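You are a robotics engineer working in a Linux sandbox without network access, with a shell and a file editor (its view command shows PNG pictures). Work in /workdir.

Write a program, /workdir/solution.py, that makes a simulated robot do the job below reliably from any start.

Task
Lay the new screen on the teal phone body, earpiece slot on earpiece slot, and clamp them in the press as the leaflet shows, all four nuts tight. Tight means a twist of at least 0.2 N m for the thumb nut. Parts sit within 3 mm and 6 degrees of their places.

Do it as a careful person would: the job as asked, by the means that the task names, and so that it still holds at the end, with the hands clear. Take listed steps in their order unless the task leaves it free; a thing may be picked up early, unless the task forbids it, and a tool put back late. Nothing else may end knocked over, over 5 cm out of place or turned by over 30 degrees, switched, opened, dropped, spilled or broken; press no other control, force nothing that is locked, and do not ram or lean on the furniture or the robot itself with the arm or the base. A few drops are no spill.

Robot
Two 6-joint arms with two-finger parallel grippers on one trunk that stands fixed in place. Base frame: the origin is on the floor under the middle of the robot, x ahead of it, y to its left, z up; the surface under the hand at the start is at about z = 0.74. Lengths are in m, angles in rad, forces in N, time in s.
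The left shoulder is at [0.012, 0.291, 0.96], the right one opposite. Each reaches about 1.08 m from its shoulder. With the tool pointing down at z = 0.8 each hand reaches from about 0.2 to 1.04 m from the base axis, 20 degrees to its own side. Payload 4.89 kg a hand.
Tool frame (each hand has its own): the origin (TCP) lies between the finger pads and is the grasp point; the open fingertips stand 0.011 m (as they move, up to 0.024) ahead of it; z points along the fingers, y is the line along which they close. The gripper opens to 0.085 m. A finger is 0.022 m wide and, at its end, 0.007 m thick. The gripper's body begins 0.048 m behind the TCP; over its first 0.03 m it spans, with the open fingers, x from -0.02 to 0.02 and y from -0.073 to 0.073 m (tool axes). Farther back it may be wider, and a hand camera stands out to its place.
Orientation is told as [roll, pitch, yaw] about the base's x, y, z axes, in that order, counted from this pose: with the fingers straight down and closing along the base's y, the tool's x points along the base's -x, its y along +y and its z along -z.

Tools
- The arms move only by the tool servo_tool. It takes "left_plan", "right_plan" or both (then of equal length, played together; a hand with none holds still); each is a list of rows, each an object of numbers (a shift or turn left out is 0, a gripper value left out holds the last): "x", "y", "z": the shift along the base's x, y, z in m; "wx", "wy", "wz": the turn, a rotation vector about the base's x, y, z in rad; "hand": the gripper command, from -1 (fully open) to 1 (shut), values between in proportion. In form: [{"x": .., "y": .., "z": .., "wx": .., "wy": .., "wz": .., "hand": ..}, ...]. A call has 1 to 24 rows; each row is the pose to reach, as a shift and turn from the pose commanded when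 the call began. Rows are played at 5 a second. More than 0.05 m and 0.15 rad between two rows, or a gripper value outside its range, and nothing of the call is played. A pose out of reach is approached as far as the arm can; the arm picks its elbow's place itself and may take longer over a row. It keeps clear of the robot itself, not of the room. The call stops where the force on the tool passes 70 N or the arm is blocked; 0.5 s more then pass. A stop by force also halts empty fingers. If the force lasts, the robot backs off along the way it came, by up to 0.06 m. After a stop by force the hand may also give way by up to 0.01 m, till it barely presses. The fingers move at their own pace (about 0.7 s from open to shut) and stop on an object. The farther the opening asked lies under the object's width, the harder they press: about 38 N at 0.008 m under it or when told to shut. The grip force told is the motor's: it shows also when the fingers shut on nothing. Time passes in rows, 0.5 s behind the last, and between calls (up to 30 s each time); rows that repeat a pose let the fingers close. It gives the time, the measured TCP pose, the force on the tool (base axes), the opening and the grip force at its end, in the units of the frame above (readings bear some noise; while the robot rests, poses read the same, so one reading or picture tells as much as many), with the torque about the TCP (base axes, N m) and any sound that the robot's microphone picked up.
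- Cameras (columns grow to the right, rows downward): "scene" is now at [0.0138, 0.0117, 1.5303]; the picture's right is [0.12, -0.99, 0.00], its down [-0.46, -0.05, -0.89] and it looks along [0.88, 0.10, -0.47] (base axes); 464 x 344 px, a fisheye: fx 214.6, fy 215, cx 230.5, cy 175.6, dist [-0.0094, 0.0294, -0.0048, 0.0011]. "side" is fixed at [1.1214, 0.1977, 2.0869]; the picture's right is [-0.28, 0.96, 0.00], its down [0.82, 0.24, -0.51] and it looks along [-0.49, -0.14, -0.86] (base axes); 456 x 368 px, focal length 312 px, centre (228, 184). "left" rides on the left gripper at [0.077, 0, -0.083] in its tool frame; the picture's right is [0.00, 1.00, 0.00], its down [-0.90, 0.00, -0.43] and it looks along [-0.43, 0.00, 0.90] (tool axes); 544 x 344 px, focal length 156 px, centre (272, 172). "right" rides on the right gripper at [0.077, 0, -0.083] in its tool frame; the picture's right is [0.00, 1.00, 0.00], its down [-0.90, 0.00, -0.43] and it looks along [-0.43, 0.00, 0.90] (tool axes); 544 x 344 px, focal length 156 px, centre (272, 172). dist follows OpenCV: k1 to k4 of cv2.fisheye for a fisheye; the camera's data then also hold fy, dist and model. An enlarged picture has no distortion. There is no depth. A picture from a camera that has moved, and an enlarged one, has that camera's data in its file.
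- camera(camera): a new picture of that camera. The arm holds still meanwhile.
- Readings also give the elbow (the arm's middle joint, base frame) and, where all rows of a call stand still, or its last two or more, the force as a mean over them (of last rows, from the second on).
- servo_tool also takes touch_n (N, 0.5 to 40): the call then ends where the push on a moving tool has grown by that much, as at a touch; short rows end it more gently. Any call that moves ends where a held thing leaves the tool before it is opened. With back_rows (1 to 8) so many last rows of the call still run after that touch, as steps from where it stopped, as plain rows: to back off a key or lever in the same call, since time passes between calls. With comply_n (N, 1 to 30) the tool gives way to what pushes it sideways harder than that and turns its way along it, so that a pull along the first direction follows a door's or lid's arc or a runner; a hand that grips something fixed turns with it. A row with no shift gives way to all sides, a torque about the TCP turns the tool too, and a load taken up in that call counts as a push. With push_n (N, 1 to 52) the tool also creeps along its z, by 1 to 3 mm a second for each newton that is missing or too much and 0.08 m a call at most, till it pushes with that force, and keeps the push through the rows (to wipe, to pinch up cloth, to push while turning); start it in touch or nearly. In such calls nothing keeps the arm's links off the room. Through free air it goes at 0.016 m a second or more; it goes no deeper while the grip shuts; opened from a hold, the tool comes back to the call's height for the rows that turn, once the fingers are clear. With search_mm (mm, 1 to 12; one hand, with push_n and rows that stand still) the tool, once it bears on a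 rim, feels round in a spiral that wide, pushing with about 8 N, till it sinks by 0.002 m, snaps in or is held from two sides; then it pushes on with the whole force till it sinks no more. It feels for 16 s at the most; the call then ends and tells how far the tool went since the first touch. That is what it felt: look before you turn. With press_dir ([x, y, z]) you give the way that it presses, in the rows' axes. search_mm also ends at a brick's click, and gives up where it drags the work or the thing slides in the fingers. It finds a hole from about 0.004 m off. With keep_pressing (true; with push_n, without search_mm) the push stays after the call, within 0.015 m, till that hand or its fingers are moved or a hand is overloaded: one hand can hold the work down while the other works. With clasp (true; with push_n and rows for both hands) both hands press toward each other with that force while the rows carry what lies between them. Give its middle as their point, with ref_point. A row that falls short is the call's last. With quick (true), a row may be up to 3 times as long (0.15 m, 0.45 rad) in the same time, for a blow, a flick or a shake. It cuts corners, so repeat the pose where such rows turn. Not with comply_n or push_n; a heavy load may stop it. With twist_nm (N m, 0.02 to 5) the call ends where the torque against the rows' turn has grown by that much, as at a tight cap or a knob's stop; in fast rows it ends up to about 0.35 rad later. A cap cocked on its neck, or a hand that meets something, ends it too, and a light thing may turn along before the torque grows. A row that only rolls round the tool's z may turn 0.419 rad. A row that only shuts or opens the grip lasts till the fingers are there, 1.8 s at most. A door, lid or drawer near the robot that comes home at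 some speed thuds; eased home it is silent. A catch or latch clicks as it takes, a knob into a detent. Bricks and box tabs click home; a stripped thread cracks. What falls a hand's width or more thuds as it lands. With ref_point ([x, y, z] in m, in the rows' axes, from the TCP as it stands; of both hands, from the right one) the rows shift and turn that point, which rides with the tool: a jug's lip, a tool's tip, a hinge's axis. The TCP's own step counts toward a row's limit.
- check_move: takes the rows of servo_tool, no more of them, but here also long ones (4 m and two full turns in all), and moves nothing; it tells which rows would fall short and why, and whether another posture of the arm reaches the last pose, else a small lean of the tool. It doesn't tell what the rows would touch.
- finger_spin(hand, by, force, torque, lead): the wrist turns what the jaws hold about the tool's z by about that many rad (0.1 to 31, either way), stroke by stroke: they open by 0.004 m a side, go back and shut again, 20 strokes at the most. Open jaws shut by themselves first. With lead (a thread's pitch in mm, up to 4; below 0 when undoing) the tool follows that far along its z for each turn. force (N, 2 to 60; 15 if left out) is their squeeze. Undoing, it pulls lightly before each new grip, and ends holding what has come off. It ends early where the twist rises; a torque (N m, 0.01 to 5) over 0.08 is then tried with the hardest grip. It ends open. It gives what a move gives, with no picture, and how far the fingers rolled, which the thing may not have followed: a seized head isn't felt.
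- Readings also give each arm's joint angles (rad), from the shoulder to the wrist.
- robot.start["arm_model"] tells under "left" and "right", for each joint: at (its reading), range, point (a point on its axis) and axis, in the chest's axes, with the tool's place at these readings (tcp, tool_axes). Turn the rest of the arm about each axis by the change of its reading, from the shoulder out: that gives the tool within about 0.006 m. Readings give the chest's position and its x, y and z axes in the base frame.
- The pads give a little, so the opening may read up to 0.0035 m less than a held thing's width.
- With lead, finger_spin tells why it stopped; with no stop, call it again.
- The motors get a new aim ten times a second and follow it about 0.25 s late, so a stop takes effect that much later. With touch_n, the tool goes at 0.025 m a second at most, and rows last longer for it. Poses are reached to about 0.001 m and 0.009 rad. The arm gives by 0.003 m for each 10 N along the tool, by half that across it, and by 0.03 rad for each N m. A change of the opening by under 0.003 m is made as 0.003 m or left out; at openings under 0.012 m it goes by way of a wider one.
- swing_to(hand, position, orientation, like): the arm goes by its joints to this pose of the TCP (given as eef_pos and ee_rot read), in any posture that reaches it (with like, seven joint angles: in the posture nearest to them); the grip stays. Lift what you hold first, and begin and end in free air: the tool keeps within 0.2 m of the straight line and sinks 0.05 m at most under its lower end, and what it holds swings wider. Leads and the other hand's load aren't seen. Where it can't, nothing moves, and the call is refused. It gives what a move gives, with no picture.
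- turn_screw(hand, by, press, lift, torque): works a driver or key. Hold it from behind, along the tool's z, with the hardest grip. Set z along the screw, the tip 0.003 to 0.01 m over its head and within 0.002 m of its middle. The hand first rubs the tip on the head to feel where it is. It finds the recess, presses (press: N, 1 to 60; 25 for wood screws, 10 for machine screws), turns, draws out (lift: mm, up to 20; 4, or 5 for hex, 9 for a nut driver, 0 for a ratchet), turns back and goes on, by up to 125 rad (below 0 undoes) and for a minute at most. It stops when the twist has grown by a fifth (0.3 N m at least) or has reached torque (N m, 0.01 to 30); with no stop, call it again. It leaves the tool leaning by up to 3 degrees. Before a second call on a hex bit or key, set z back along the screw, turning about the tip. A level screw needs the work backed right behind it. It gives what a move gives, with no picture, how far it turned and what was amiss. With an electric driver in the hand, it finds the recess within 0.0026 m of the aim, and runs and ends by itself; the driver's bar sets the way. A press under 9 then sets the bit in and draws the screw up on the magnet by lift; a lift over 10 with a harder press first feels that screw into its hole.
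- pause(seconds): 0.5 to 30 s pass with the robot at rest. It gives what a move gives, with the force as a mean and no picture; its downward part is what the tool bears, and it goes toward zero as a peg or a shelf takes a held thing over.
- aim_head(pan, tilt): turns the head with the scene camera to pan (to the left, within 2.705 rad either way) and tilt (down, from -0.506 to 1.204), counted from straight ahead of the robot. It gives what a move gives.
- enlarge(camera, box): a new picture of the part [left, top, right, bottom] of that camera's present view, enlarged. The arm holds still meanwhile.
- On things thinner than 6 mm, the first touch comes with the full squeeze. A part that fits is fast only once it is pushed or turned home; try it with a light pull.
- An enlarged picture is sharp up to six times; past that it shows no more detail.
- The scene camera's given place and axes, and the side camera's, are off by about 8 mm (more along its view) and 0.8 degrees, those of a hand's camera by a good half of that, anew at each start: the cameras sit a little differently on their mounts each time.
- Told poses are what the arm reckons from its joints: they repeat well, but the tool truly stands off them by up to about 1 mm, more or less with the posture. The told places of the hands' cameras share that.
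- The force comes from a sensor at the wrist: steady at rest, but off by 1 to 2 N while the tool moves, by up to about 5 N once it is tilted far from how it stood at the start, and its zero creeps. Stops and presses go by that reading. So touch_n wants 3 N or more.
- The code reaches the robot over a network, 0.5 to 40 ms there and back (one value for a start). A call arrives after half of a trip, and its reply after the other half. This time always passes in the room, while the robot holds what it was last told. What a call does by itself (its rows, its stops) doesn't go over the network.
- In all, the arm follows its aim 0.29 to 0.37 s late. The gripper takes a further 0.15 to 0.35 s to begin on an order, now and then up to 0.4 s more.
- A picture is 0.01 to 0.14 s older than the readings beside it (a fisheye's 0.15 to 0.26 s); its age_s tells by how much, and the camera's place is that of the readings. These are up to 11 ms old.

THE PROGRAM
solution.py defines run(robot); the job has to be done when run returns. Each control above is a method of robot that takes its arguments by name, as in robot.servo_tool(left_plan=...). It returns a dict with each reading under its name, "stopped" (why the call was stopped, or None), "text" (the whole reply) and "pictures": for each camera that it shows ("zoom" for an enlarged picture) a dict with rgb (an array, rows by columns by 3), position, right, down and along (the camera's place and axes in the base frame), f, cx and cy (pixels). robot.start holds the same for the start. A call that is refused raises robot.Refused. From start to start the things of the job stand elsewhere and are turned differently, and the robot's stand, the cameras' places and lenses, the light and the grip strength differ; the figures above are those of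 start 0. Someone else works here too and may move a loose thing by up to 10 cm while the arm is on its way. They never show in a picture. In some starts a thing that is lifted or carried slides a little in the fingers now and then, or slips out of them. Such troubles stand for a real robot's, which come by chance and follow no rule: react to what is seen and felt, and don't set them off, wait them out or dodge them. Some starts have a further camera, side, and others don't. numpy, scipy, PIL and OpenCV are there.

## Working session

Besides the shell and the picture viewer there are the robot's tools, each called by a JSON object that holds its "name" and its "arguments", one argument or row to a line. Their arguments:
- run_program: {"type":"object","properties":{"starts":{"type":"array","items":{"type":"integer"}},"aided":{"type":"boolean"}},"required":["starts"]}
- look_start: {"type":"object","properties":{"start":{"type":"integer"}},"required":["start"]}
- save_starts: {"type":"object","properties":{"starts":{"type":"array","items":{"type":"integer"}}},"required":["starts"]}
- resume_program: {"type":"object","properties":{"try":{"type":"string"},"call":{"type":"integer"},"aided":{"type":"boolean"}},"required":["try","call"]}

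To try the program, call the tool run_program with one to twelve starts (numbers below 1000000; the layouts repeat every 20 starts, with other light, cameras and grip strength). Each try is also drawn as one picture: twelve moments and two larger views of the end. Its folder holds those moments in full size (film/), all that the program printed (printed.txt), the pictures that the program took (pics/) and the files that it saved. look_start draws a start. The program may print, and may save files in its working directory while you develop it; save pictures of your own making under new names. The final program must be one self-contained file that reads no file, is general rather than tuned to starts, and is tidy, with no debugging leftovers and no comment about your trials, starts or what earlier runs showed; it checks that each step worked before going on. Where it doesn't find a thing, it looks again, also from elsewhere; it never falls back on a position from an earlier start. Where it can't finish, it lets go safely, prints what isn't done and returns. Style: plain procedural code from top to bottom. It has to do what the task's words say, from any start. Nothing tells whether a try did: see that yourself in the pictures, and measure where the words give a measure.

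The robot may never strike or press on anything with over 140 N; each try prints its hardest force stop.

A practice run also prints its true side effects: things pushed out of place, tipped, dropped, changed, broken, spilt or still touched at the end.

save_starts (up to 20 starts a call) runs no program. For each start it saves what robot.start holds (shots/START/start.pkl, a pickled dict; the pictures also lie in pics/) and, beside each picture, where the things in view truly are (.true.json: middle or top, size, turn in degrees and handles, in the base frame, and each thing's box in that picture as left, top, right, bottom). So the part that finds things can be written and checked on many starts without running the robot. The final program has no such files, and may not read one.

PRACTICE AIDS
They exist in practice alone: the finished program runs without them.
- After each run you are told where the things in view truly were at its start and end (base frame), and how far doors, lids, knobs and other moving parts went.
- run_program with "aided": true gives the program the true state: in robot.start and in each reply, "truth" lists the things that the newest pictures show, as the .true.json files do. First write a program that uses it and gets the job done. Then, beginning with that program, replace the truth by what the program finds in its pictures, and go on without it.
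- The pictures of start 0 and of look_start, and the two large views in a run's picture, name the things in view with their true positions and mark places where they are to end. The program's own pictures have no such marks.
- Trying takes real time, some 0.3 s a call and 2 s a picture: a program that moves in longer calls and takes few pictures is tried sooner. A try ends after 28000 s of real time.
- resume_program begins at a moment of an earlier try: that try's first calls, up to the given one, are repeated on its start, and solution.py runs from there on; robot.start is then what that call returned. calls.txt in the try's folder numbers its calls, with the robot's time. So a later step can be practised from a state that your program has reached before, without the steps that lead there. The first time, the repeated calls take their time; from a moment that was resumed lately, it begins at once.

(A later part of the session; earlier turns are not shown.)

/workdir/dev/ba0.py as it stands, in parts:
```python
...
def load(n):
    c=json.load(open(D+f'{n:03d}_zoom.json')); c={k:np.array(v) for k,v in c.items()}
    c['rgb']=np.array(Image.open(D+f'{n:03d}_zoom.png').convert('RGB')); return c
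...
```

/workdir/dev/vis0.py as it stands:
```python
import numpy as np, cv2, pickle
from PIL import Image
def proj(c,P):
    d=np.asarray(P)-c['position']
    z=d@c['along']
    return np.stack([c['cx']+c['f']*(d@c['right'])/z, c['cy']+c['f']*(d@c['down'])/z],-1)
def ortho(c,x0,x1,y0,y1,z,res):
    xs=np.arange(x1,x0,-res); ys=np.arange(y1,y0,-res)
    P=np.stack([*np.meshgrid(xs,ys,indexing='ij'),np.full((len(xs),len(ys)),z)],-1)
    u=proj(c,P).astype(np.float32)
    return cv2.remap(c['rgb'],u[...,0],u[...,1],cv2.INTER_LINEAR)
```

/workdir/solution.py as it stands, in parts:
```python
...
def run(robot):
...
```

View /workdir/m1.png

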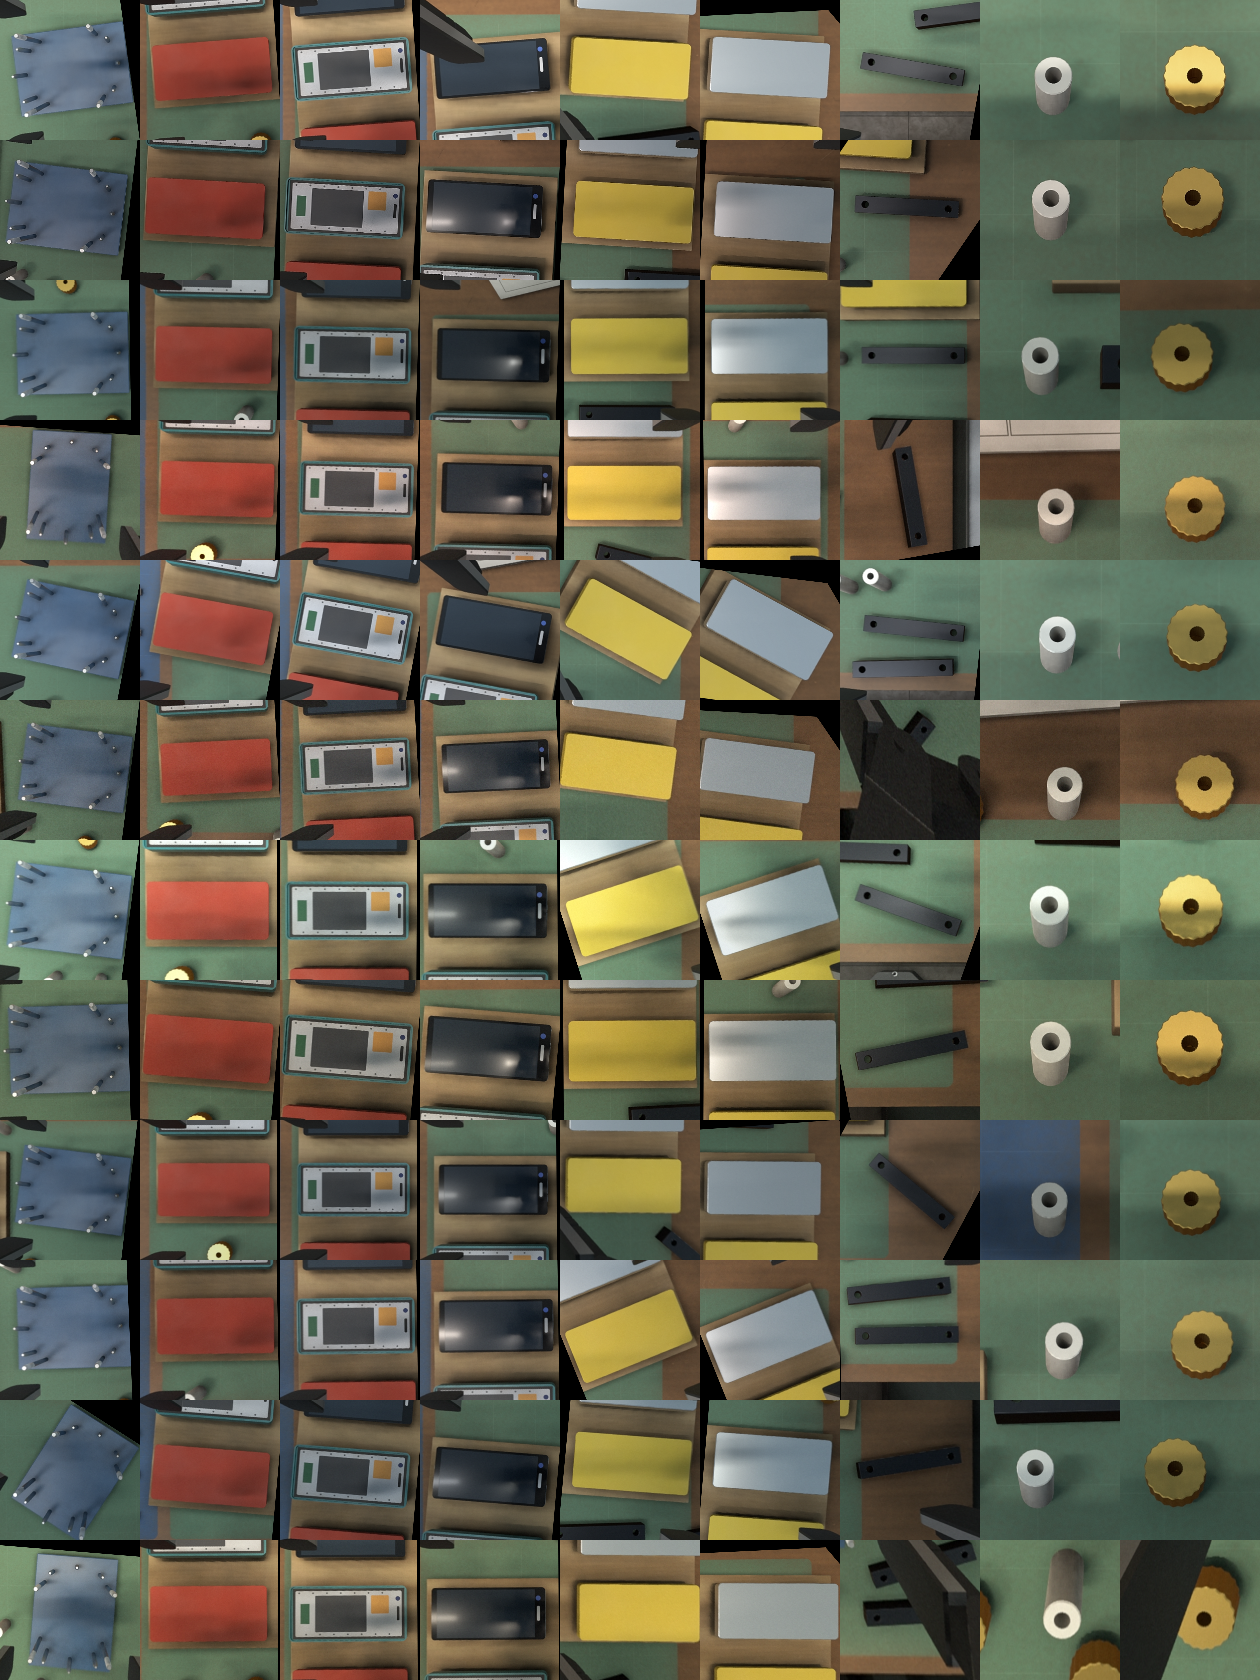

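```bash
cd /workdir; cat > dev/colstat.py <<'E'
import sys; sys.path.insert(0,'dev')
from vis0 import *
import matplotlib; matplotlib.use('Agg')
E
python3 -c "import matplotlib" ; cat > dev/colstat.py <<'E'
import sys; sys.path.insert(0,'dev')
from vis0 import *
np.set_printoptions(precision=2,suppress=True,linewidth=150)
def feat(rgb):
    l=np.log(rgb.astype(float)+4); return np.stack([l[...,0]-l[...,1],l[...,2]-l[...,1],l[...,1]],-1)
acc={}
for s in range(20,32):
    out,T=pickle.load(open(f'runs/005_start{s}/data.pkl','rb'))
    f=feat(cv2.GaussianBlur(out[0][2]['rgb'],(0,0),1))
    g=(f[...,0]<-0.12)&(f[...,1]<-0.05)&(f[...,2]>3.8)
    ref=np.median(f[g],0); 
    ms=[]
    for tag,k,c,tr in out[1:]:
        f=feat(cv2.GaussianBlur(c['rgb'],(0,0),1)); d=f-ref
        g=(np.hypot(d[...,0],d[...,1])<0.1)&(abs(d[...,2])<0.7)
        if g.sum()>2000: ms.append(np.median(d[g],0)); acc.setdefault('mat',[]).append(d[g][::200])
        for t in (T if tag=='survey' else tr):
            a=np.radians(t['yaw']); L,W=np.array(t['size'][:2])/2; n=t['name']
            if W<0.02 and L<0.02:
                u=proj(c,[*t['centre'][:2],t['foot_top_z'][1]]); r=int(c['f']*0.015/np.linalg.norm(c['position']-t['centre']))
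                if not(r<u[0]<544-r and r<u[1]<290-r): continue
                pa=d[int(u[1])-r:int(u[1])+r,int(u[0])-r:int(u[0])+r].reshape(-1,3)
                sc=pa[:,2] if n=='stop sleeve' else pa[:,0]-pa[:,1]+pa[:,2]
                acc.setdefault(n,[]).append(pa[sc>np.percentile(sc,93 if n=='stop sleeve' else 75)][::3][:30]); continue
            q=np.random.uniform(-1,1,(60,2))*[max(L-0.008,.002),max(W-0.008,.002)]
            Rz=np.array([[np.cos(a),-np.sin(a)],[np.sin(a),np.cos(a)]])
            def take(q,z,n):
                P=np.c_[q@Rz.T+t['centre'][:2],np.full(len(q),z)]; u=proj(c,P).round().astype(int)
                ok=(u[:,0]>0)&(u[:,0]<544)&(u[:,1]>0)&(u[:,1]<(310 if tag=='survey' else 344))
                acc.setdefault(n,[]).append(d[u[ok,1],u[ok,0]])
            take(q,t['foot_top_z'][1] if n!='press base' else .754,n)
            if n in('bare phone body','soft pad'): take(q*[1,0.2]+[0,0.045],0.756,'board')
    print(s,ref,np.array(ms)[:,2])
for n,v in acc.items():
    v=np.vstack(v); p=np.percentile(v,[3,15,50,85,97],axis=0)
    print(f'{n:16s}',len(v),'r-g',p[:,0],'b-g',p[:,1],'lum',p[:,2])
E
python3 dev/colstat.py
```

```text
20 [-0.19 -0.21  4.95] [ 0.03  0.   -0.09  0.03 -0.03 -0.3  -0.06  0.08 -0.21 -0.07  0.03 -0.06 -0.09]
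21 [-0.18 -0.19  4.58] [ 0.1   0.16 -0.02  0.16  0.05 -0.02 -0.02  0.05  0.06  0.12  0.03 -0.04]
22 [-0.24 -0.19  4.57] [ 0.2   0.28  0.07  0.21  0.19  0.06 -0.28  0.1   0.03  0.12 -0.02 -0.06]
23 [-0.14 -0.23  4.89] [-0.03  0.01 -0.13 -0.05 -0.12 -0.14 -0.03 -0.12 -0.05 -0.15 -0.15 -0.25 -0.07]
24 [-0.23 -0.17  4.91] [ 0.03 -0.09 -0.08 -0.02 -0.07 -0.08 -0.15 -0.14 -0.21 -0.02 -0.07 -0.14]
25 [-0.18 -0.22  4.69] [ 0.09  0.17  0.07  0.12  0.07  0.    0.04  0.14  0.01 -0.09 -0.04 -0.03  0.08]
26 [-0.23 -0.22  4.9 ] [ 0.14  0.19 -0.04  0.11  0.19 -0.01  0.06 -0.01  0.05  0.07  0.11  0.01 -0.02]
27 [-0.18 -0.26  4.74] [ 0.18  0.05 -0.07  0.07  0.03 -0.11  0.   -0.05 -0.04  0.   -0.04 -0.08]
28 [-0.24 -0.18  4.66] [ 0.11  0.12 -0.08  0.13  0.05 -0.03  0.11  0.06 -0.07 -0.09  0.09 -0.37 -0.02]
29 [-0.2  -0.19  4.63] [0.26 0.17 0.09 0.15 0.19 0.03 0.16 0.14 0.11 0.11 0.21 0.13 0.11]
30 [-0.25 -0.17  4.52] [ 0.14  0.16  0.06  0.11  0.09  0.07  0.1   0.07  0.04  0.11 -0.06  0.    0.  ]
31 [-0.18 -0.27  4.83] [ 0.04  0.04 -0.21  0.04  0.08 -0.12  0.05 -0.06 -0.23 -0.1  -0.1  -0.03  0.01]
mat              45285 r-g [-0.04 -0.02 -0.    0.02  0.07] b-g [-0.02 -0.01  0.    0.02  0.03] lum [-0.35 -0.17  0.    0.14  0.23]
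press base       3089 r-g [-0.08 -0.05 -0.    0.06  0.1 ] b-g [0.3  0.35 0.39 0.42 0.43] lum [-0.47 -0.26 -0.06  0.09  0.17]
silicone bed     1946 r-g [0.93 0.96 1.   1.03 1.05] b-g [-0.02 -0.01  0.    0.02  0.03] lum [-0.77 -0.58 -0.42 -0.28 -0.11]
bare phone body  2113 r-g [-0.03  0.18  0.2   0.21  0.49] b-g [-0.32  0.17  0.21  0.22  0.24] lum [-0.57 -0.39  0.1   0.52  0.66]
board            3917 r-g [0.34 0.36 0.38 0.39 0.4 ] b-g [-0.12 -0.11 -0.09 -0.08 -0.07] lum [-0.27 -0.16  0.    0.17  0.27]
new screen       1571 r-g [-0.06  0.04  0.07  0.17  0.22] b-g [0.19 0.24 0.32 0.34 0.41] lum [-1.35 -0.89 -0.58 -0.39 -0.01]
soft pad         2286 r-g [0.28 0.32 0.33 0.34 0.34] b-g [-0.68 -0.66 -0.63 -0.6  -0.5 ] lum [0.26 0.34 0.46 0.57 0.64]
pressure plate   1659 r-g [0.11 0.13 0.16 0.19 0.2 ] b-g [0.19 0.2  0.22 0.24 0.25] lum [0.17 0.24 0.4  0.59 0.67]
clamp bar        2791 r-g [0.06 0.1  0.16 0.19 0.24] b-g [0.07 0.22 0.26 0.3  0.32] lum [-1.3  -1.14 -0.79 -0.43 -0.27]
stop sleeve      1381 r-g [0.18 0.19 0.21 0.22 0.23] b-g [0.13 0.14 0.15 0.18 0.21] lum [0.34 0.53 0.66 0.83 0.91]
thumb nut        3144 r-g [0.18 0.23 0.34 0.37 0.39] b-g [-0.44 -0.42 -0.39 -0.24 -0.06] lum [0.05 0.27 0.56 0.8  0.9 ]
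short parts rest 118 r-g [0.15 0.19 0.34 0.39 0.41] b-g [-0.63 -0.6  -0.11  0.21  0.23] lum [-0.17 -0.01  0.49  0.57  0.75]
long parts rest  114 r-g [-0.07  0.1   0.36  0.72  1.02] b-g [-0.12 -0.09  0.    0.22  0.33] lum [-0.89 -0.44 -0.15  0.25  0.46]Traceback (most recent call last):
  File "<string>", line 1, in <module>
    import matplotlib
ModuleNotFoundError: No module named 'matplotlib'
```

```bash
cd /workdir; python3 - <<'E'
import pickle
for s in range(20,32):
    out,T=pickle.load(open(f'runs/005_start{s}/data.pkl','rb'))
    names=set(t['name'] for t in T)
    print(s,len(T),[t for t in T if 'rest' in t['name'] or t['name'] not in ('press base','silicone bed','bare phone body','new screen','soft pad','pressure plate','clamp bar','stop sleeve','thumb nut')])
out,T=pickle.load(open(f'runs/005_start31/data.pkl','rb'))
for tag,k,c,tr in out[-3:]: print(tag,c['position'],c['right'],tr[0]['centre'])
E
cat runs/005_start31/printed.txt
```

```text
20 16 []
21 16 []
22 16 []
23 16 []
24 16 []
25 16 []
26 16 []
27 16 []
28 18 [{'name': 'short parts rest', 'centre': [0.704, -0.388, 0.748], 'size': [0.15, 0.17, 0.016], 'yaw': -91.0, 'tilt': 0, 'foot_top_z': [0.74, 0.756]}, {'name': 'long parts rest', 'centre': [0.66, 0.015, 0.748], 'size': [0.15, 0.26, 0.016], 'yaw': -90.0, 'tilt': 0, 'foot_top_z': [0.74, 0.756]}]
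29 16 []
30 16 []
31 16 []
clamp bar [ 0.8417 -0.1935  0.942 ] [ 0.0505 -0.9978  0.0433] [0.584, -0.346, 0.744]
stop sleeve [ 0.8379 -0.1885  0.942 ] [ 0.0593 -0.9969  0.0516] [0.632, -0.166, 0.751]
thumb nut [ 0.8344 -0.1799  0.9415] [ 0.0773 -0.9946  0.0689] [0.614, -0.117, 0.747]
```

```bash
cd /workdir; python3 - <<'E'
import json,numpy as np
def ray(f,u,v):
    c=json.load(open(f)); d=np.array(c['along'])+(u-c['cx'])/c['f']*np.array(c['right'])+(v-c['cy'])/c['f']*np.array(c['down'])
    return np.array(c['position']),d/np.linalg.norm(d)
def tri(rs):
    A=sum(np.eye(3)-np.outer(d,d) for p,d in rs); b=sum((np.eye(3)-np.outer(d,d))@p for p,d in rs); return np.linalg.solve(A,b).round(3)
s='runs/002_start0/pics/003_zoom.json'; h='runs/003_start0/pics/006_right.json'
print('bottom right',tri([ray(s,333,337),ray(h,200,131)]))
print('bottom left',tri([ray(s,20,362),ray(h,364,138)]))
print('top right',tri([ray(s,317,119),ray(h,207,247)]))
print('top left',tri([ray(s,3,135),ray(h,355,246)]))
E
python3 - <<'E'
import sys; sys.path.insert(0,'/workdir/dev')
from vis0 import *
ims=[]
for s in (20,24,25,28):
    out,T=pickle.load(open(f'/workdir/runs/005_start{s}/data.pkl','rb'))
    b=[t for t in T if t['name']=='press base'][0]['centre']
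    os_=[ortho(o[2],b[0]-0.3,b[0]+0.3,b[1]-0.5,b[1]+0.45,0.75,0.0014) for o in out[1:5]]
    m=np.zeros_like(os_[0])
    for o in os_[::-1]: m=np.where(m.sum(-1,keepdims=True)>0,m,o)
    ims.append(m[:425,:675])
Image.fromarray(np.vstack([np.hstack(ims[:2]),np.hstack(ims[2:])])).save('/workdir/m1.png')
E
```

```text
bottom right [ 1.137 -0.429  0.663]
bottom left [1.058 0.032 0.751]
top right [ 1.186 -0.386  1.001]
top left [1.205 0.021 1.004]
```

View /workdir/m1.png

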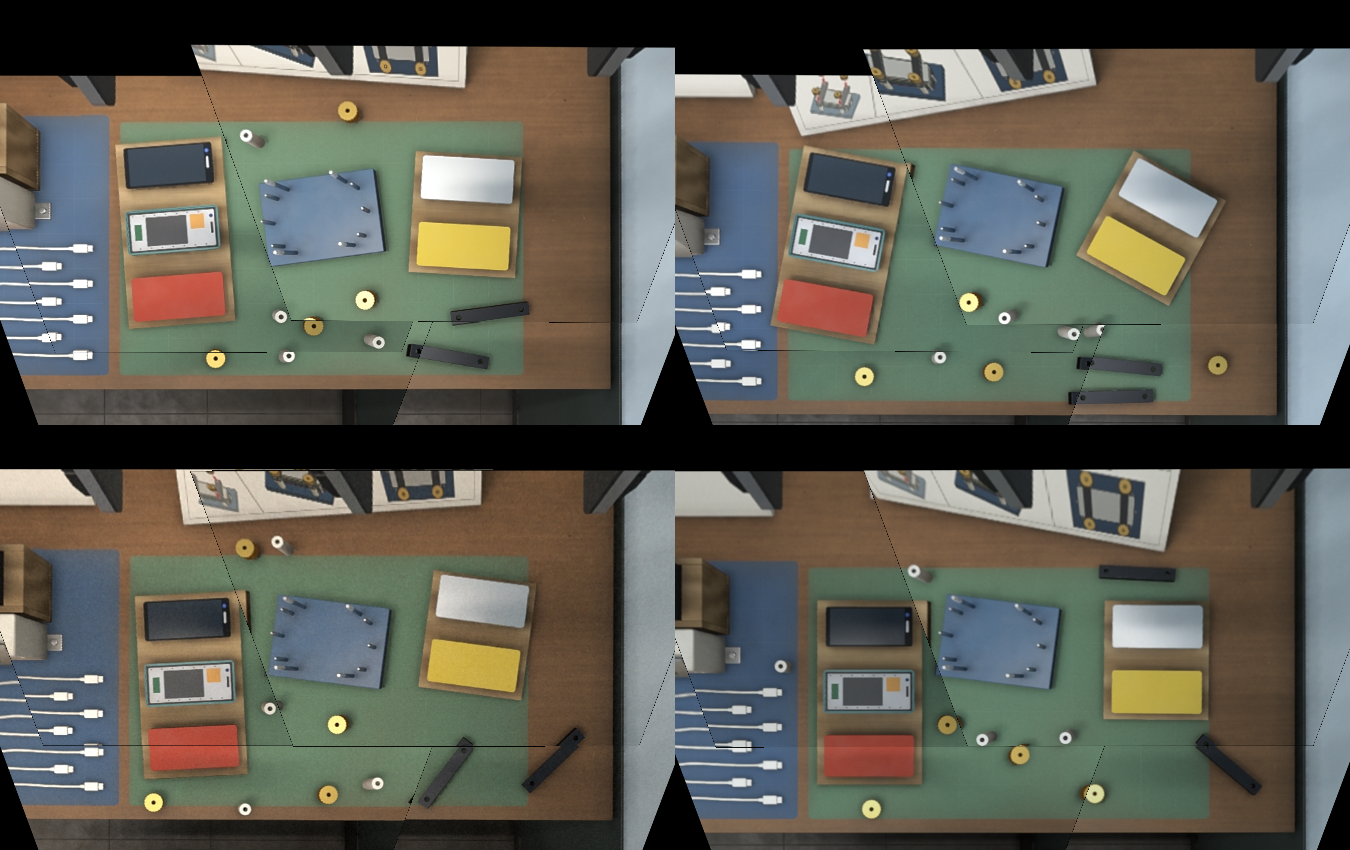

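```bash
cd /workdir; python3 - <<'E'
import pickle,numpy as np
for s in range(0,20,3):
    st=pickle.load(open(f'shots/{s}/start.pkl','rb')); c=st['pictures']['right']
    print(s,c['f'],c['cx'],c['cy'],c['rgb'].shape,(c['position']-st['right_eef_pos']).round(4),c['along'], st['arm_model']['right']['point'][0])
E
mkdir -p src; cat > src/a_head.py <<'E'
"""Lay a new screen on a phone body and clamp both in the screen press.

The right arm does the work and finds everything with its hand camera.
A pose is a 4 x 4 matrix. A part's origin is the middle of its underside and
its x runs along its length, toward the earpiece on the body and the screen.
"""
import cv2
import numpy as np
from scipy.optimize import least_squares
from scipy.spatial.transform import Rotation

# Length, width and height of the parts.
SIZE = {
    "base": (0.160, 0.116, 0.014),
    "bed": (0.124, 0.059, 0.004),
    "body": (0.124, 0.059, 0.007),
    "screen": (0.121, 0.056, 0.002),
    "pad": (0.124, 0.059, 0.004),
    "plate": (0.124, 0.059, 0.006),
    "sleeve": (0.016, 0.016, 0.023),
    "bar": (0.110, 0.018, 0.008),
    "nut": (0.026, 0.026, 0.014),
}
LAYERS = ("bed", "body", "screen", "pad", "plate")
BORE = {"sleeve": 0.0035, "nut": 0.003}
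STUDS = ((0.040, 0.0445), (-0.040, -0.0445), (0.040, -0.0445), (-0.040, 0.0445))
STUD_TOP = 0.053
REST_HEIGHT = 0.016

# Ranges of log(red / green), log(blue / green) and log brightness, after a
# white balance on the green mat.
COLOUR = {
    "mat": ((-0.30, -0.11), (-0.29, -0.11), (-0.9, 0.5)),
    "wood": ((0.10, 0.55), (-0.45, -0.15), (-1.0, 0.5)),
    "paper": ((-0.08, 0.12), (-0.15, 0.08), (-0.1, 2.0)),
    "orange": ((0.12, 0.50), (-1.20, -0.35), (-0.3, 2.0)),
    "base": ((-0.40, -0.07), (0.06, 0.36), (-1.2, 0.6)),
    "bed": ((0.50, 1.40), (-0.45, 0.10), (-1.6, 0.6)),
    "body": ((-1.20, -0.22), (-0.12, 0.20), (-1.6, 0.6)),
    "screen": ((-0.32, 0.08), (-0.06, 0.30), (-2.6, -0.15)),
    "pad": ((-0.02, 0.32), (-1.50, -0.58), (-0.6, 2.0)),
    "plate": ((-0.14, 0.08), (-0.09, 0.14), (-0.15, 2.0)),
    "sleeve": ((-0.08, 0.10), (-0.14, 0.08), (0.0, 2.0)),
    "bar": ((-0.20, 0.12), (-0.07, 0.20), (-2.6, -0.15)),
    "nut": ((-0.02, 0.42), (-1.50, -0.40), (-0.5, 2.0)),
}

# What the program has learnt about the bench so far.
bench = {"table": 0.74, "mount": np.zeros(6), "white": np.zeros(3)}


# ---------------------------------------------------------------- geometry

def pose(position, rotation=(0.0, 0.0, 0.0)):
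    """Pose from a position and a rotation vector."""
    matrix = np.eye(4)
    matrix[:3, :3] = Rotation.from_rotvec(rotation).as_matrix()
    matrix[:3, 3] = position
    return matrix


def flat_pose(x, y, z, yaw=0.0):
    return pose((x, y, z), (0.0, 0.0, yaw))


def apply(matrix, points):
    return np.asarray(points, float) @ matrix[:3, :3].T + matrix[:3, 3]


def inverse(matrix):
    return np.linalg.inv(matrix)


def yaw_of(matrix):
    return np.arctan2(matrix[1, 0], matrix[0, 0])


def wrap(angle, period=2 * np.pi):
    return (angle + period / 2) % period - period / 2


def apart(a, b):
    """Level distance between two poses."""
    return np.linalg.norm(a[:2, 3] - b[:2, 3])


def fingertip(opening):
    """How far the fingertips stand ahead of the TCP at this opening."""
    return np.sqrt(0.06 ** 2 - (opening / 2 - 0.0055) ** 2) - 0.0359


E
cat > src/b_vision.py <<'E'
# ------------------------------------------------------------------ vision

def told_camera(picture):
    matrix = pose(picture["position"])
    matrix[:3, :3] = np.column_stack([picture[k] for k in ("right", "down", "along")])
    return matrix


def true_camera(view, mount=None):
    mount = bench["mount"] if mount is None else mount
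    return view["camera"] @ pose(mount[:3], mount[3:])


def project(view, points, mount=None):
    local = apply(inverse(true_camera(view, mount)), points)
    return local[..., :2] / np.maximum(local[..., 2:], 1e-3) * view["f"] + view["centre"]


def make_view(picture, opening):
    camera = told_camera(picture)
    return {"rgb": cv2.GaussianBlur(picture["rgb"].astype(np.float32), (0, 0), 0.7),
            "camera": camera, "tool": camera @ inverse(bench["camera"]), "opening": opening,
            "f": picture["f"], "centre": np.array([picture["cx"], picture["cy"]]) - 0.5}


def sample(view, pixels):
    pixels = np.clip(pixels, -9, 9999).astype(np.float32)
    return cv2.remap(view["rgb"], pixels[..., 0], pixels[..., 1], cv2.INTER_LINEAR,
                     borderMode=cv2.BORDER_REPLICATE)


def visible(view, points, margin=0.001):
    """Which points are in the picture and not behind the gripper."""
    pixels = project(view, points)
    height, width = view["rgb"].shape[:2]
    seen = np.all((pixels > 3) & (pixels < (width - 4, height - 4)), axis=-1)
    to_tool = inverse(view["tool"])
    eye = apply(to_tool, true_camera(view)[:3, 3])
    ray = apply(to_tool, points) - eye
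    for side in (0.012, 0.0, -0.012):
        share = (side - eye[0]) / np.minimum(ray[..., 0], -1e-6)
        out = np.abs(eye[1] + share * ray[..., 1]) - view["opening"] / 2
        back = fingertip(view["opening"]) - eye[2] - share * ray[..., 2]
        finger = (back > -margin) & (out > -margin) & (out < 0.009 + margin + 0.6 * back)
        seen &= ~((share < 1) & (finger | (back > 0.04)))
    return seen


def tones(rgb):
    logs = np.log(rgb + 4.0)
    red, green, blue = logs[..., 0], logs[..., 1], logs[..., 2]
    return np.stack([red - green, blue - green, green], axis=-1) - bench["white"]


def likeness(tone, colour):
    """How well each tone fits a colour, from 0 to 1."""
    low, high = np.array(COLOUR[colour]).T
    inside = np.minimum(tone - low, high - tone) / (0.06, 0.06, 0.3)
    return np.clip(inside + 0.5, 0, 1).min(axis=-1).astype(np.float32)


def balance_white(view):
    """Take the colour cast and the brightness from the green mat."""
    tone = (tones(view["rgb"]) + bench["white"]).reshape(-1, 3)
    green = tone[(tone[:, 0] < -0.1) & (tone[:, 1] < -0.06) & (tone[:, 2] > 3.7)]
    if len(green) < 500:
        return False
    bench["white"] = np.median(green, axis=0) + (0.2, 0.2, 0.0)
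    return True


def plan_view(view, middle, half, z, step):
    """The picture laid onto a level plane: points, tones and what is seen."""
    xs = np.arange(-half[0], half[0], step) + middle[0]
    ys = np.arange(-half[1], half[1], step) + middle[1]
    points = np.stack(np.broadcast_arrays(xs[:, None], ys[None, :], z), axis=-1)
    return points, tones(sample(view, project(view, points))), visible(view, points, 0.003)


def patches(kind, x, y):
    """A part's looks from above, as (mask, colour, weight) over part coordinates."""
    length, width, _ = SIZE[kind]
    if kind in BORE:
        radius = np.hypot(x, y)
        ring = (radius > BORE[kind] + 0.0008) & (radius < width / 2 - 0.0008)
        around = (radius > width / 2 + 0.0015) & (radius < width / 2 + 0.005)
        return [(ring, kind, 1.0), (around, kind, -0.8), (radius < 0.002, kind, -0.35)]
    edge = np.maximum(np.abs(x) - length / 2, np.abs(y) - width / 2)
    if kind == "body":
        battery = (np.abs(x + 0.008) < 0.024) & (np.abs(y) < 0.017)
        chip = (np.abs(x - 0.035) < 0.007) & (np.abs(y - 0.011) < 0.007)
        frame = (edge < -0.006) & (np.abs(x + 0.008) > 0.032) & ~chip
        return [(battery, "screen", 0.35), (chip, "orange", 0.35), (frame, "plate", 0.45),
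                (battery, "plate", -0.3), (frame, "screen", -0.3), (battery, "orange", -0.4),
                (edge < 0, "wood", -0.4)]
    ends = np.abs(x) > length / 2
    around = (edge > 0.002) & (edge < 0.007)
    return [(edge < -0.001, kind, 1.0), (around & ends, kind, -0.5), (around & ~ends, kind, -0.6)]


def detect(view, kind, middle, half, floor):
    """Places where a level part may lie on this floor, as (score, pose), best first."""
    length, width, height = SIZE[kind]
    step = 0.001 if kind in BORE else 0.002
    reach = np.hypot(length, width) / 2 + 0.008
    points, tone, seen = plan_view(view, middle, np.add(half, reach), floor + height, step)
    seen = seen.astype(np.float32)
    grid = np.arange(-int(reach / step), int(reach / step) + 1) * step
    x, y = np.meshgrid(grid, grid, indexing="ij")
    maps = {colour: likeness(tone, colour) * seen for _, colour, _ in patches(kind, x, y)}
    yaws = [0.0] if kind in BORE else np.radians(np.arange(0, 360 if kind == "body" else 180, 5))
    scores = np.zeros((len(yaws),) + seen.shape, np.float32)
    for score, yaw in zip(scores, yaws):
        along, across = x * np.cos(yaw) + y * np.sin(yaw), y * np.cos(yaw) - x * np.sin(yaw)
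        for mask, colour, weight in patches(kind, along, across):
            kernel = (mask / mask.sum()).astype(np.float32)
            share = cv2.filter2D(maps[colour], -1, kernel, borderType=cv2.BORDER_CONSTANT)
            if weight < 0:
                share += 0.5 * (1 - cv2.filter2D(seen, -1, kernel, borderType=cv2.BORDER_CONSTANT))
            score += weight * share
    best, found = scores.max(axis=0), []
    best[np.any(np.abs(points[..., :2] - middle[:2]) > half, axis=-1)] = 0
    while best.max() > 0.35 and len(found) < 12:
        i, j = np.unravel_index(best.argmax(), best.shape)
        found.append((best[i, j], flat_pose(*points[i, j, :2], floor, yaws[scores[:, i, j].argmax()])))
        best[np.linalg.norm(points - points[i, j], axis=-1) < max(width, 0.02)] = 0
    return found


def outline(kind, place, eye):
    """Points on a part's visible rims and their outward normals, in its own frame."""
    length, width, height = SIZE[kind]
    if kind in BORE:
        turn = np.linspace(0, 2 * np.pi, 40, endpoint=False)
        out = np.column_stack([np.cos(turn), np.sin(turn), 0 * turn])
        rim = width / 2 - (0.0003 if kind == "nut" else 0.0)
        points = np.vstack([out * rim, out[::2] * BORE[kind]]) + (0, 0, height)
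        return points, np.vstack([out, -out[::2]])
    corner = 0.002 if kind in ("base", "bar") else 0.006
    points, normals = [], []
    for axis, (extent, span) in enumerate(((length, width), (width, length))):
        for sign in (-1, 1):
            for offset in np.linspace(corner - span / 2, span / 2 - corner, max(12, int(span / 0.003))):
                points.append(np.r_[np.roll([sign * extent / 2, offset], axis), height])
                normals.append(np.r_[np.roll([sign, 0], axis), 0.0])
    points, normals = np.array(points), np.array(normals)
    if kind in ("bar", "screen"):
        facing = np.sum((apply(inverse(place), eye) - points) * normals, axis=1) > 0
        points[facing, 2] = 0.0
    return points, normals


def find_edges(view, kind, place, reach):
    """Edges within reach of a part's outline: model points, pixels, normals, scales."""
    eye = true_camera(view)[:3, 3]
    points, normals = outline(kind, place, eye)
    keep = visible(view, apply(place, points))
    points, normals = points[keep], normals[keep]
    if not len(points):
        return points, np.zeros((0, 2)), np.zeros((0, 2)), np.zeros(0)
    pixels = project(view, apply(place, points))
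    along = project(view, apply(place, points + 1e-4 * np.cross((0, 0, 1), normals))) - pixels
    along /= np.linalg.norm(along, axis=1, keepdims=True)
    out = along[:, ::-1] * (1, -1)
    outward = np.sum((project(view, apply(place, points + 1e-4 * normals)) - pixels) * out, axis=1)
    out *= np.sign(outward)[:, None]
    scale = view["f"] / apply(inverse(true_camera(view)), apply(place, points))[:, 2]
    window = np.maximum(reach * scale, 1.5)[:, None]
    steps = np.arange(-int(window.max() + 4) * 2, int(window.max() + 4) * 2 + 1) * 0.5
    line = pixels[:, None] + steps[None, :, None] * out[:, None]
    rgb = np.mean([sample(view, line + k * along[:, None]) for k in (-1.5, 0, 1.5)], axis=0)
    slope = np.linalg.norm(np.roll(rgb, -1, axis=1) - np.roll(rgb, 1, axis=1), axis=2)
    before, after = np.roll(slope, 1, axis=1), np.roll(slope, -1, axis=1)
    like = likeness(tones(rgb), kind)
    inside = np.maximum(np.roll(like, 3, axis=1), np.roll(like, 5, axis=1))
    outside = np.roll(like, -5, axis=1)
    score = slope / (slope + 12) * (0.15 + inside) * (1 - 0.4 * outside)
    score *= (slope >= before) & (slope > after) & (slope > 3) & (np.abs(steps) < window)
    score *= np.exp(-0.7 * (steps / window) ** 2)
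    rows, best = np.arange(len(points)), score.argmax(axis=1)
    left, peak, right = before[rows, best], slope[rows, best], after[rows, best]
    shift = steps[best] + 0.25 * (left - right) / np.minimum(left - 2 * peak + right, -1e-6)
    good = score[rows, best] > 0.06
    return points[good], (pixels + shift[:, None] * out)[good], out[good], scale[good]


def edge_errors(view, place, edges, mount=None):
    """Distances, in mm, between an outline and the edges found for it."""
    points, pixels, out, scale = edges
    return np.sum((project(view, apply(place, points), mount) - pixels) * out, axis=1) / scale * 1000


def fit(view, kind, place, slack, reach=0.004):
    """Refine a part's pose on the edges in a picture.

    slack is how far it may be off along and about its own axes. Returns the pose
    and the share of the visible outline that has an edge right on it.
    """
    slack = np.array(slack, float)
    free = np.flatnonzero(slack)

    def moved(values):
        change = np.zeros(6)
        change[free] = values * slack[free]
        return place @ pose(change[:3], change[3:])

    values = np.zeros(len(free))
    for window in (reach, reach / 2, 0.001, 0.0006):
        edges = find_edges(view, kind, moved(values), window)
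        if len(edges[0]) < 12:
            return place, 0.0
        values = least_squares(
            lambda v: np.r_[edge_errors(view, moved(v), edges) / (window * 200), v],
            values, loss="cauchy", xtol=1e-4).x
    fitted = moved(values)
    points, _ = outline(kind, fitted, true_camera(view)[:3, 3])
    expected = max(visible(view, apply(fitted, points)).sum(), 0.6 * len(points))
    tolerance = np.maximum(0.45, 600 / edges[3])
    return fitted, np.sum(np.abs(edge_errors(view, fitted, edges)) < tolerance) / expected


E
cat > dev/common.py <<'E'
import pickle, json, glob, time, sys
from PIL import Image
exec(''.join(open(f).read() for f in sorted(glob.glob('/workdir/src/[ab]_*.py'))))
np.set_printoptions(precision=4,suppress=True,linewidth=170)
bench['camera']=pose([0.077,0,-0.083]); bench['camera'][:3,:3]=np.c_[[0,1,0],[-0.9027,0,-0.4303],[-0.4303,0,0.9027]]
NAME={'press base':'base','silicone bed':'bed','bare phone body':'body','new screen':'screen','soft pad':'pad','pressure plate':'plate','clamp bar':'bar','stop sleeve':'sleeve','thumb nut':'nut'}
def tpose(t): return flat_pose(*t['centre'][:2],t['foot_top_z'][0],np.radians(t['yaw']+(90 if t['name']=='clamp bar' else 0)))
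def loadpic(f):
    c={k:np.array(v) for k,v in json.load(open(f+'.json')).items()}; c['rgb']=np.array(Image.open(f+'.png').convert('RGB')); return c
def draw(view,kind,place,im=None,up=1,col=(255,0,255)):
    if im is None: im=cv2.resize(view['rgb'].astype(np.uint8),None,fx=up,fy=up,interpolation=cv2.INTER_CUBIC)
    P,_=outline(kind,place,true_camera(view)[:3,3])
    for u in (project(view,apply(place,P))+0.5)*up-0.5:
        if abs(u).max()<5000: cv2.circle(im,(int(u[0]*8),int(u[1]*8)),6,col,-1,cv2.LINE_AA,3)
    return im
E
cat > dev/t_det.py <<'E'
from common import *
for s in range(20,32):
    out,T=pickle.load(open(f'/workdir/runs/005_start{s}/data.pkl','rb'))
    T=[t for t in T if t['name'] in NAME]
    balance_white(make_view(out[0][2],0.085))
    b=[t for t in T if t['name']=='press base'][0]['centre']
    line=f'{s}: '; t0=time.time()
    for kind in SIZE:
        tr=[tpose(t) for t in T if NAME[t['name']]==kind]; best=[0]*len(tr); fp=[]
        for o in out[1:5]:
            v=make_view(o[2],0.085)
            for sc,p in detect(v,kind,np.array([b[0]-0.05,b[1]-0.03]),(0.25,0.4),tr[0][2,3]):
                d=[apart(p,q) for q in tr]; k=np.argmin(d)
                if d[k]<0.02 and (kind in BORE or abs(wrap(yaw_of(p)-yaw_of(tr[k]),np.pi*(2 if kind=='body' else 1)))<0.15): best[k]=max(best[k],sc)
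                else: fp.append((round(float(sc),2),round(p[0,3]-b[0],2),round(p[1,3]-b[1],2)))
        line+=f"{kind} {min(best):.2f}"+(f" FP{tuple(map(float,max(fp)))}" if fp else '')+' | '
    print(line,round(time.time()-t0))
E
cd dev; python3 t_det.py
```

```text
0 156.3 272.0 172.0 (344, 544, 3) [-0.0773  0.0004  0.0829] [ 0.4299 -0.0012 -0.9029] [0.06, -0.42, 0.0]
3 156.3 272.0 172.0 (344, 544, 3) [-0.0763 -0.0004  0.0829] [ 0.4294 -0.0012 -0.903 ] [0.06, -0.42, 0.0]
6 156.3 272.0 172.0 (344, 544, 3) [-0.0767 -0.0007  0.0828] [ 0.4296 -0.001  -0.903 ] [0.06, -0.42, 0.0]
9 156.3 272.0 172.0 (344, 544, 3) [-0.0773  0.0001  0.083 ] [ 4.311e-01 -4.000e-04 -9.023e-01] [0.06, -0.42, 0.0]
12 156.3 272.0 172.0 (344, 544, 3) [-0.0771  0.0005  0.083 ] [ 0.4333  0.0011 -0.9013] [0.06, -0.42, 0.0]
15 156.3 272.0 172.0 (344, 544, 3) [-0.0767 -0.0005  0.0832] [ 0.4273  0.0018 -0.904 ] [0.06, -0.42, 0.0]
18 156.3 272.0 172.0 (344, 544, 3) [-0.0767 -0.0002  0.0831] [ 4.306e-01  7.000e-04 -9.025e-01] [0.06, -0.42, 0.0]
Still running in the background as job /tmp/bash_jobs.1000/e2f3b740909a (pid 1544).
```

```bash
cat /tmp/bash_jobs.1000/e2f3b740909a/stdout | tail -12; kill -- -$(cat /tmp/bash_jobs.1000/e2f3b740909a/pid); cd /workdir/dev; cat > t_prof.py <<'E'
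from common import *
import cProfile
out,T=pickle.load(open(f'/workdir/runs/005_start20/data.pkl','rb'))
balance_white(make_view(out[0][2],0.085)); v=make_view(out[3][2],0.085)
print(cv2.getNumThreads())
for k in ('bed','nut','body'):
    t=time.time(); r=detect(v,k,np.array([.8,-.2]),(0.25,0.4),0.756); print(k,time.time()-t,[(s,p[:2,3]) for s,p in r])
cProfile.run("detect(v,'bed',np.array([.8,-.2]),(0.25,0.4),0.756)",sort='tottime')
E
timeout 200 python3 -u t_prof.py | head -20
```

```text
0 156.3 272.0 172.0 (344, 544, 3) [-0.0773  0.0004  0.0829] [ 0.4299 -0.0012 -0.9029] [0.06, -0.42, 0.0]
3 156.3 272.0 172.0 (344, 544, 3) [-0.0763 -0.0004  0.0829] [ 0.4294 -0.0012 -0.903 ] [0.06, -0.42, 0.0]
6 156.3 272.0 172.0 (344, 544, 3) [-0.0767 -0.0007  0.0828] [ 0.4296 -0.001  -0.903 ] [0.06, -0.42, 0.0]
9 156.3 272.0 172.0 (344, 544, 3) [-0.0773  0.0001  0.083 ] [ 4.311e-01 -4.000e-04 -9.023e-01] [0.06, -0.42, 0.0]
12 156.3 272.0 172.0 (344, 544, 3) [-0.0771  0.0005  0.083 ] [ 0.4333  0.0011 -0.9013] [0.06, -0.42, 0.0]
15 156.3 272.0 172.0 (344, 544, 3) [-0.0767 -0.0005  0.0832] [ 0.4273  0.0018 -0.904 ] [0.06, -0.42, 0.0]
18 156.3 272.0 172.0 (344, 544, 3) [-0.0767 -0.0002  0.0831] [ 4.306e-01  7.000e-04 -9.025e-01] [0.06, -0.42, 0.0]
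2
bed 1.1429274082183838 [(np.float32(1.0), array([0.7353, 0.0153]))]
nut 0.28266334533691406 [(np.float32(0.99999994), array([ 0.6976, -0.1644])), (np.float32(0.9955873), array([ 0.7326, -0.2374]))]
body 4.656970262527466 [(np.float32(1.0360558), array([0.8253, 0.0233]))]
         943 function calls in 1.132 seconds

   Ordered by: internal time

   ncalls  tottime  percall  cumtime  percall filename:lineno(function)
      180    1.055    0.006    1.055    0.006 {filter2D}
      117    0.027    0.000    0.027    0.000 {method 'reduce' of 'numpy.ufunc' objects}
        1    0.022    0.022    1.131    1.131 <string>:192(detect)
        3    0.007    0.002    0.024    0.008 <string>:146(likeness)
        2    0.004    0.002    0.007    0.004 <string>:105(project)
        1    0.004    0.004    0.011    0.011 <string>:123(visible)
        4    0.004    0.001    0.004    0.001 <string>:66(apply)
       37    0.002    0.000    0.002    0.000 <string>:171(patches)
        1    0.001    0.001    0.002    0.002 <string>:140(tones)
        1    0.001    0.001    0.003    0.003 _linalg.py:2623(norm)
        1    0.001    0.001    0.001    0.001 {remap}Traceback (most recent call last):
  File "/workdir/dev/t_prof.py", line 8, in <module>
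    cProfile.run("detect(v,'bed',np.array([.8,-.2]),(0.25,0.4),0.756)",sort='tottime')
    ~~~~~~~~~~~~^^^^^^^^^^^^^^^^^^^^^^^^^^^^^^^^^^^^^^^^^^^^^^^^^^^^^^^^^^^^^^^^^^^^^^
    return _pyprofile._Utils(Profile).run(statement, filename, sort)
           ~~~~~~~~~~~~~~~~~~~~~~~~~~~~~~^^^^^^^^^^^^^^^^^^^^^^^^^^^
    self._show(prof, filename, sort)
    ~~~~~~~~~~^^^^^^^^^^^^^^^^^^^^^^
    prof.print_stats(sort)
    ~~~~~~~~~~~~~~~~^^^^^^
    pstats.Stats(self).strip_dirs().sort_stats(*sort).print_stats()
    ~~~~~~~~~~~~~~~~~~~~~~~~~~~~~~~~~~~~~~~~~~~~~~~~~~~~~~~~~~~~~^^
    self.print_line(func)
    ~~~~~~~~~~~~~~~^^^^^^
    print(func_std_string(func), file=self.stream)
    ~~~~~^^^^^^^^^^^^^^^^^^^^^^^^^^^^^^^^^^^^^^^^^
BrokenPipeError: [Errno 32] Broken pipe
```

```bash
cd /workdir; python3 - <<'E'
s=open('src/b_vision.py').read()
a=s.index('def detect('); b=s.index('def outline(')
s=s[:a]+'''def detect(view, kind, middle, half, floor):
    """Places where a level part may lie on this floor, as (score, pose), best first."""
    length, width, height = SIZE[kind]
    step = 0.001 if kind in BORE else 0.002 if kind == "bar" else 0.003
    cells = int((np.hypot(length, width) / 2 + 0.008) / step)
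    points, tone, seen = plan_view(view, middle, np.add(half, cells * step), floor + height, step)
    x, y = np.mgrid[cells:-cells - 1:-1, cells:-cells - 1:-1] * step
    shape = [fft.next_fast_len(n, True) for n in seen.shape]
    spectra = {colour: fft.rfft2(likeness(tone, colour) * seen, shape)
               for _, colour, _ in patches(kind, x, y)}
    spectra["unseen"] = fft.rfft2((~seen).astype(np.float32), shape)
    points = points[cells:-cells, cells:-cells]
    yaws = [0.0] if kind in BORE else np.radians(np.arange(0, 360 if kind == "body" else 180, 5))
    scores = []
    for yaw in yaws:
        kernels = {colour: np.zeros(x.shape, np.float32) for colour in spectra}
        along, across = x * np.cos(yaw) + y * np.sin(yaw), y * np.cos(yaw) - x * np.sin(yaw)
        for mask, colour, weight in patches(kind, along, across):
            kernels[colour] += weight * mask / mask.sum()
            kernels["unseen"] += 0.5 * min(weight, 0) * mask / mask.sum()
        total = sum(spectra[colour] * fft.rfft2(kernels[colour], shape) for colour in spectra)
        scores.append(fft.irfft2(total, shape)[2 * cells:seen.shape[0], 2 * cells:seen.shape[1]])
    scores = np.array(scores)
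    best, found = scores.max(axis=0), []
    while best.max() > 0.35 and len(found) < 12:
        i, j = np.unravel_index(best.argmax(), best.shape)
        found.append((best[i, j], flat_pose(*points[i, j, :2], floor, yaws[scores[:, i, j].argmax()])))
        best[np.linalg.norm(points - points[i, j], axis=-1) < max(width, 0.02)] = 0
    return found


'''+s[b:]
open('src/b_vision.py','w').write(s)
h=open('src/a_head.py').read().replace('import numpy as np\n','import numpy as np\nfrom scipy import fft\n'); open('src/a_head.py','w').write(h)
E
cd dev; timeout 550 python3 -u t_det.py
```

```text
20: base 0.96 FP(0.56, 0.04, 0.36) | bed 1.00 | body 1.02 FP(0.46, -0.26, -0.39) | screen 0.94 FP(0.47, 0.0, -0.05) | pad 0.96 FP(0.36, -0.04, -0.14) | plate 0.96 FP(0.54, -0.02, 0.21) | sleeve 0.95 FP(0.67, -0.0, 0.16) | bar 0.92 FP(0.69, -0.14, -0.25) | nut 0.89 |  3
21: base 0.96 FP(0.57, 0.09, 0.35) | bed 0.97 FP(0.35, -0.06, 0.25) | body 1.02 FP(0.42, -0.24, -0.39) | screen 0.96 FP(0.54, -0.0, -0.05) | pad 0.94 | plate 0.98 FP(0.42, 0.03, 0.19) | sleeve 0.88 FP(0.69, 0.05, 0.13) | bar 0.92 FP(0.68, -0.04, -0.3) | nut 0.98 |  4
22: base 0.95 FP(0.59, 0.05, 0.35) | bed 1.00 FP(0.36, -0.1, 0.28) | body 0.90 FP(0.41, -0.07, -0.04) | screen 0.92 FP(0.42, 0.0, -0.05) | pad 1.00 FP(0.35, -0.01, -0.28) | plate 1.00 FP(0.7, -0.01, 0.21) | sleeve 0.95 FP(0.65, 0.0, 0.16) | bar 0.96 FP(0.68, -0.17, -0.2) | nut 0.74 |  4
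23: base 0.97 FP(0.57, 0.01, 0.35) | bed 0.98 FP(0.35, -0.19, 0.26) | body 1.04 FP(0.57, 0.15, 0.14) | screen 0.92 FP(0.69, -0.06, 0.01) | pad 1.00 | plate 1.00 FP(0.51, -0.1, 0.2) | sleeve 0.94 FP(0.66, -0.09, 0.15) | bar 0.94 FP(0.66, -0.19, -0.24) | nut 0.00 FP(0.36, 0.17, 0.04) |  3
24: base 0.97 FP(0.58, 0.02, 0.36) | bed 1.00 | body 1.01 FP(0.45, 0.17, 0.08) | screen 0.92 FP(0.61, -0.01, -0.05) | pad 0.99 | plate 0.99 FP(0.47, -0.04, 0.22) | sleeve 0.97 FP(0.63, -0.03, 0.17) | bar 0.90 FP(0.67, -0.21, -0.2) | nut 0.98 |  4
25: base 0.95 FP(0.55, 0.05, 0.33) | bed 0.98 | body 0.71 FP(0.45, -0.02, 0.15) | screen 0.87 | pad 0.99 | plate 0.98 FP(0.65, -0.06, 0.18) | sleeve 0.91 FP(0.62, -0.04, 0.14) | bar 0.90 FP(0.68, -0.16, -0.34) | nut 0.80 |  3
26: base 0.87 FP(0.61, 0.09, 0.35) | bed 1.00 FP(0.36, -0.11, 0.25) | body 0.74 FP(0.44, -0.25, -0.39) | screen 0.93 FP(0.5, -0.01, -0.06) | pad 0.91 | plate 0.89 FP(0.79, -0.01, 0.19) | sleeve 0.78 FP(0.64, -0.0, 0.14) | bar 0.92 FP(0.7, -0.17, -0.24) | nut 0.00 |  3
27: base 0.74 FP(0.62, 0.06, 0.34) | bed 0.88 | body 1.02 | screen 0.96 FP(0.58, -0.0, 0.05) | pad 0.89 FP(0.37, -0.04, -0.15) | plate 0.86 FP(0.54, -0.01, 0.19) | sleeve 0.89 FP(0.64, -0.01, 0.14) | bar 0.94 FP(0.71, -0.11, -0.29) | nut 0.42 |  3
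28: base 0.96 FP(0.58, 0.04, 0.33) | bed 1.00 | body 0.99 FP(0.5, 0.19, -0.14) | screen 0.92 FP(0.66, -0.01, -0.05) | pad 1.00 | plate 1.00 FP(0.67, -0.07, 0.18) | sleeve 0.90 FP(0.62, -0.06, 0.13) | bar 0.93 FP(0.68, 0.1, -0.18) | nut 0.00 |  3
29: base 0.95 FP(0.6, 0.06, 0.33) | bed 1.00 FP(0.36, -0.13, 0.26) | body 0.87 FP(0.44, 0.03, 0.37) | screen 0.91 FP(0.42, 0.08, 0.36) | pad 0.94 | plate 0.98 FP(0.62, -0.04, 0.2) | sleeve 0.72 FP(0.65, -0.03, 0.15) | bar 0.91 FP(0.68, -0.14, -0.25) | nut 0.47 |  3
30: base 0.96 FP(0.65, -0.02, 0.03) | bed 1.00 | body 0.84 FP(0.49, 0.19, -0.22) | screen 0.94 FP(0.49, -0.04, 0.04) | pad 0.99 | plate 1.00 FP(0.63, -0.08, 0.22) | sleeve 0.91 FP(0.66, -0.07, 0.17) | bar 0.90 FP(0.68, -0.16, -0.31) | nut 0.88 |  3
31: base 0.99 FP(0.56, -0.02, 0.02) | bed 1.00 FP(0.36, -0.12, 0.3) | body 1.03 FP(0.47, -0.27, -0.36) | screen 0.93 FP(0.69, -0.05, 0.01) | pad 1.00 FP(0.53, 0.0, -0.14) | plate 1.00 FP(0.6, -0.03, 0.24) | sleeve 0.88 FP(0.65, -0.02, 0.19) | bar 0.89 FP(0.68, -0.11, -0.11) | nut 0.62 |  3
```

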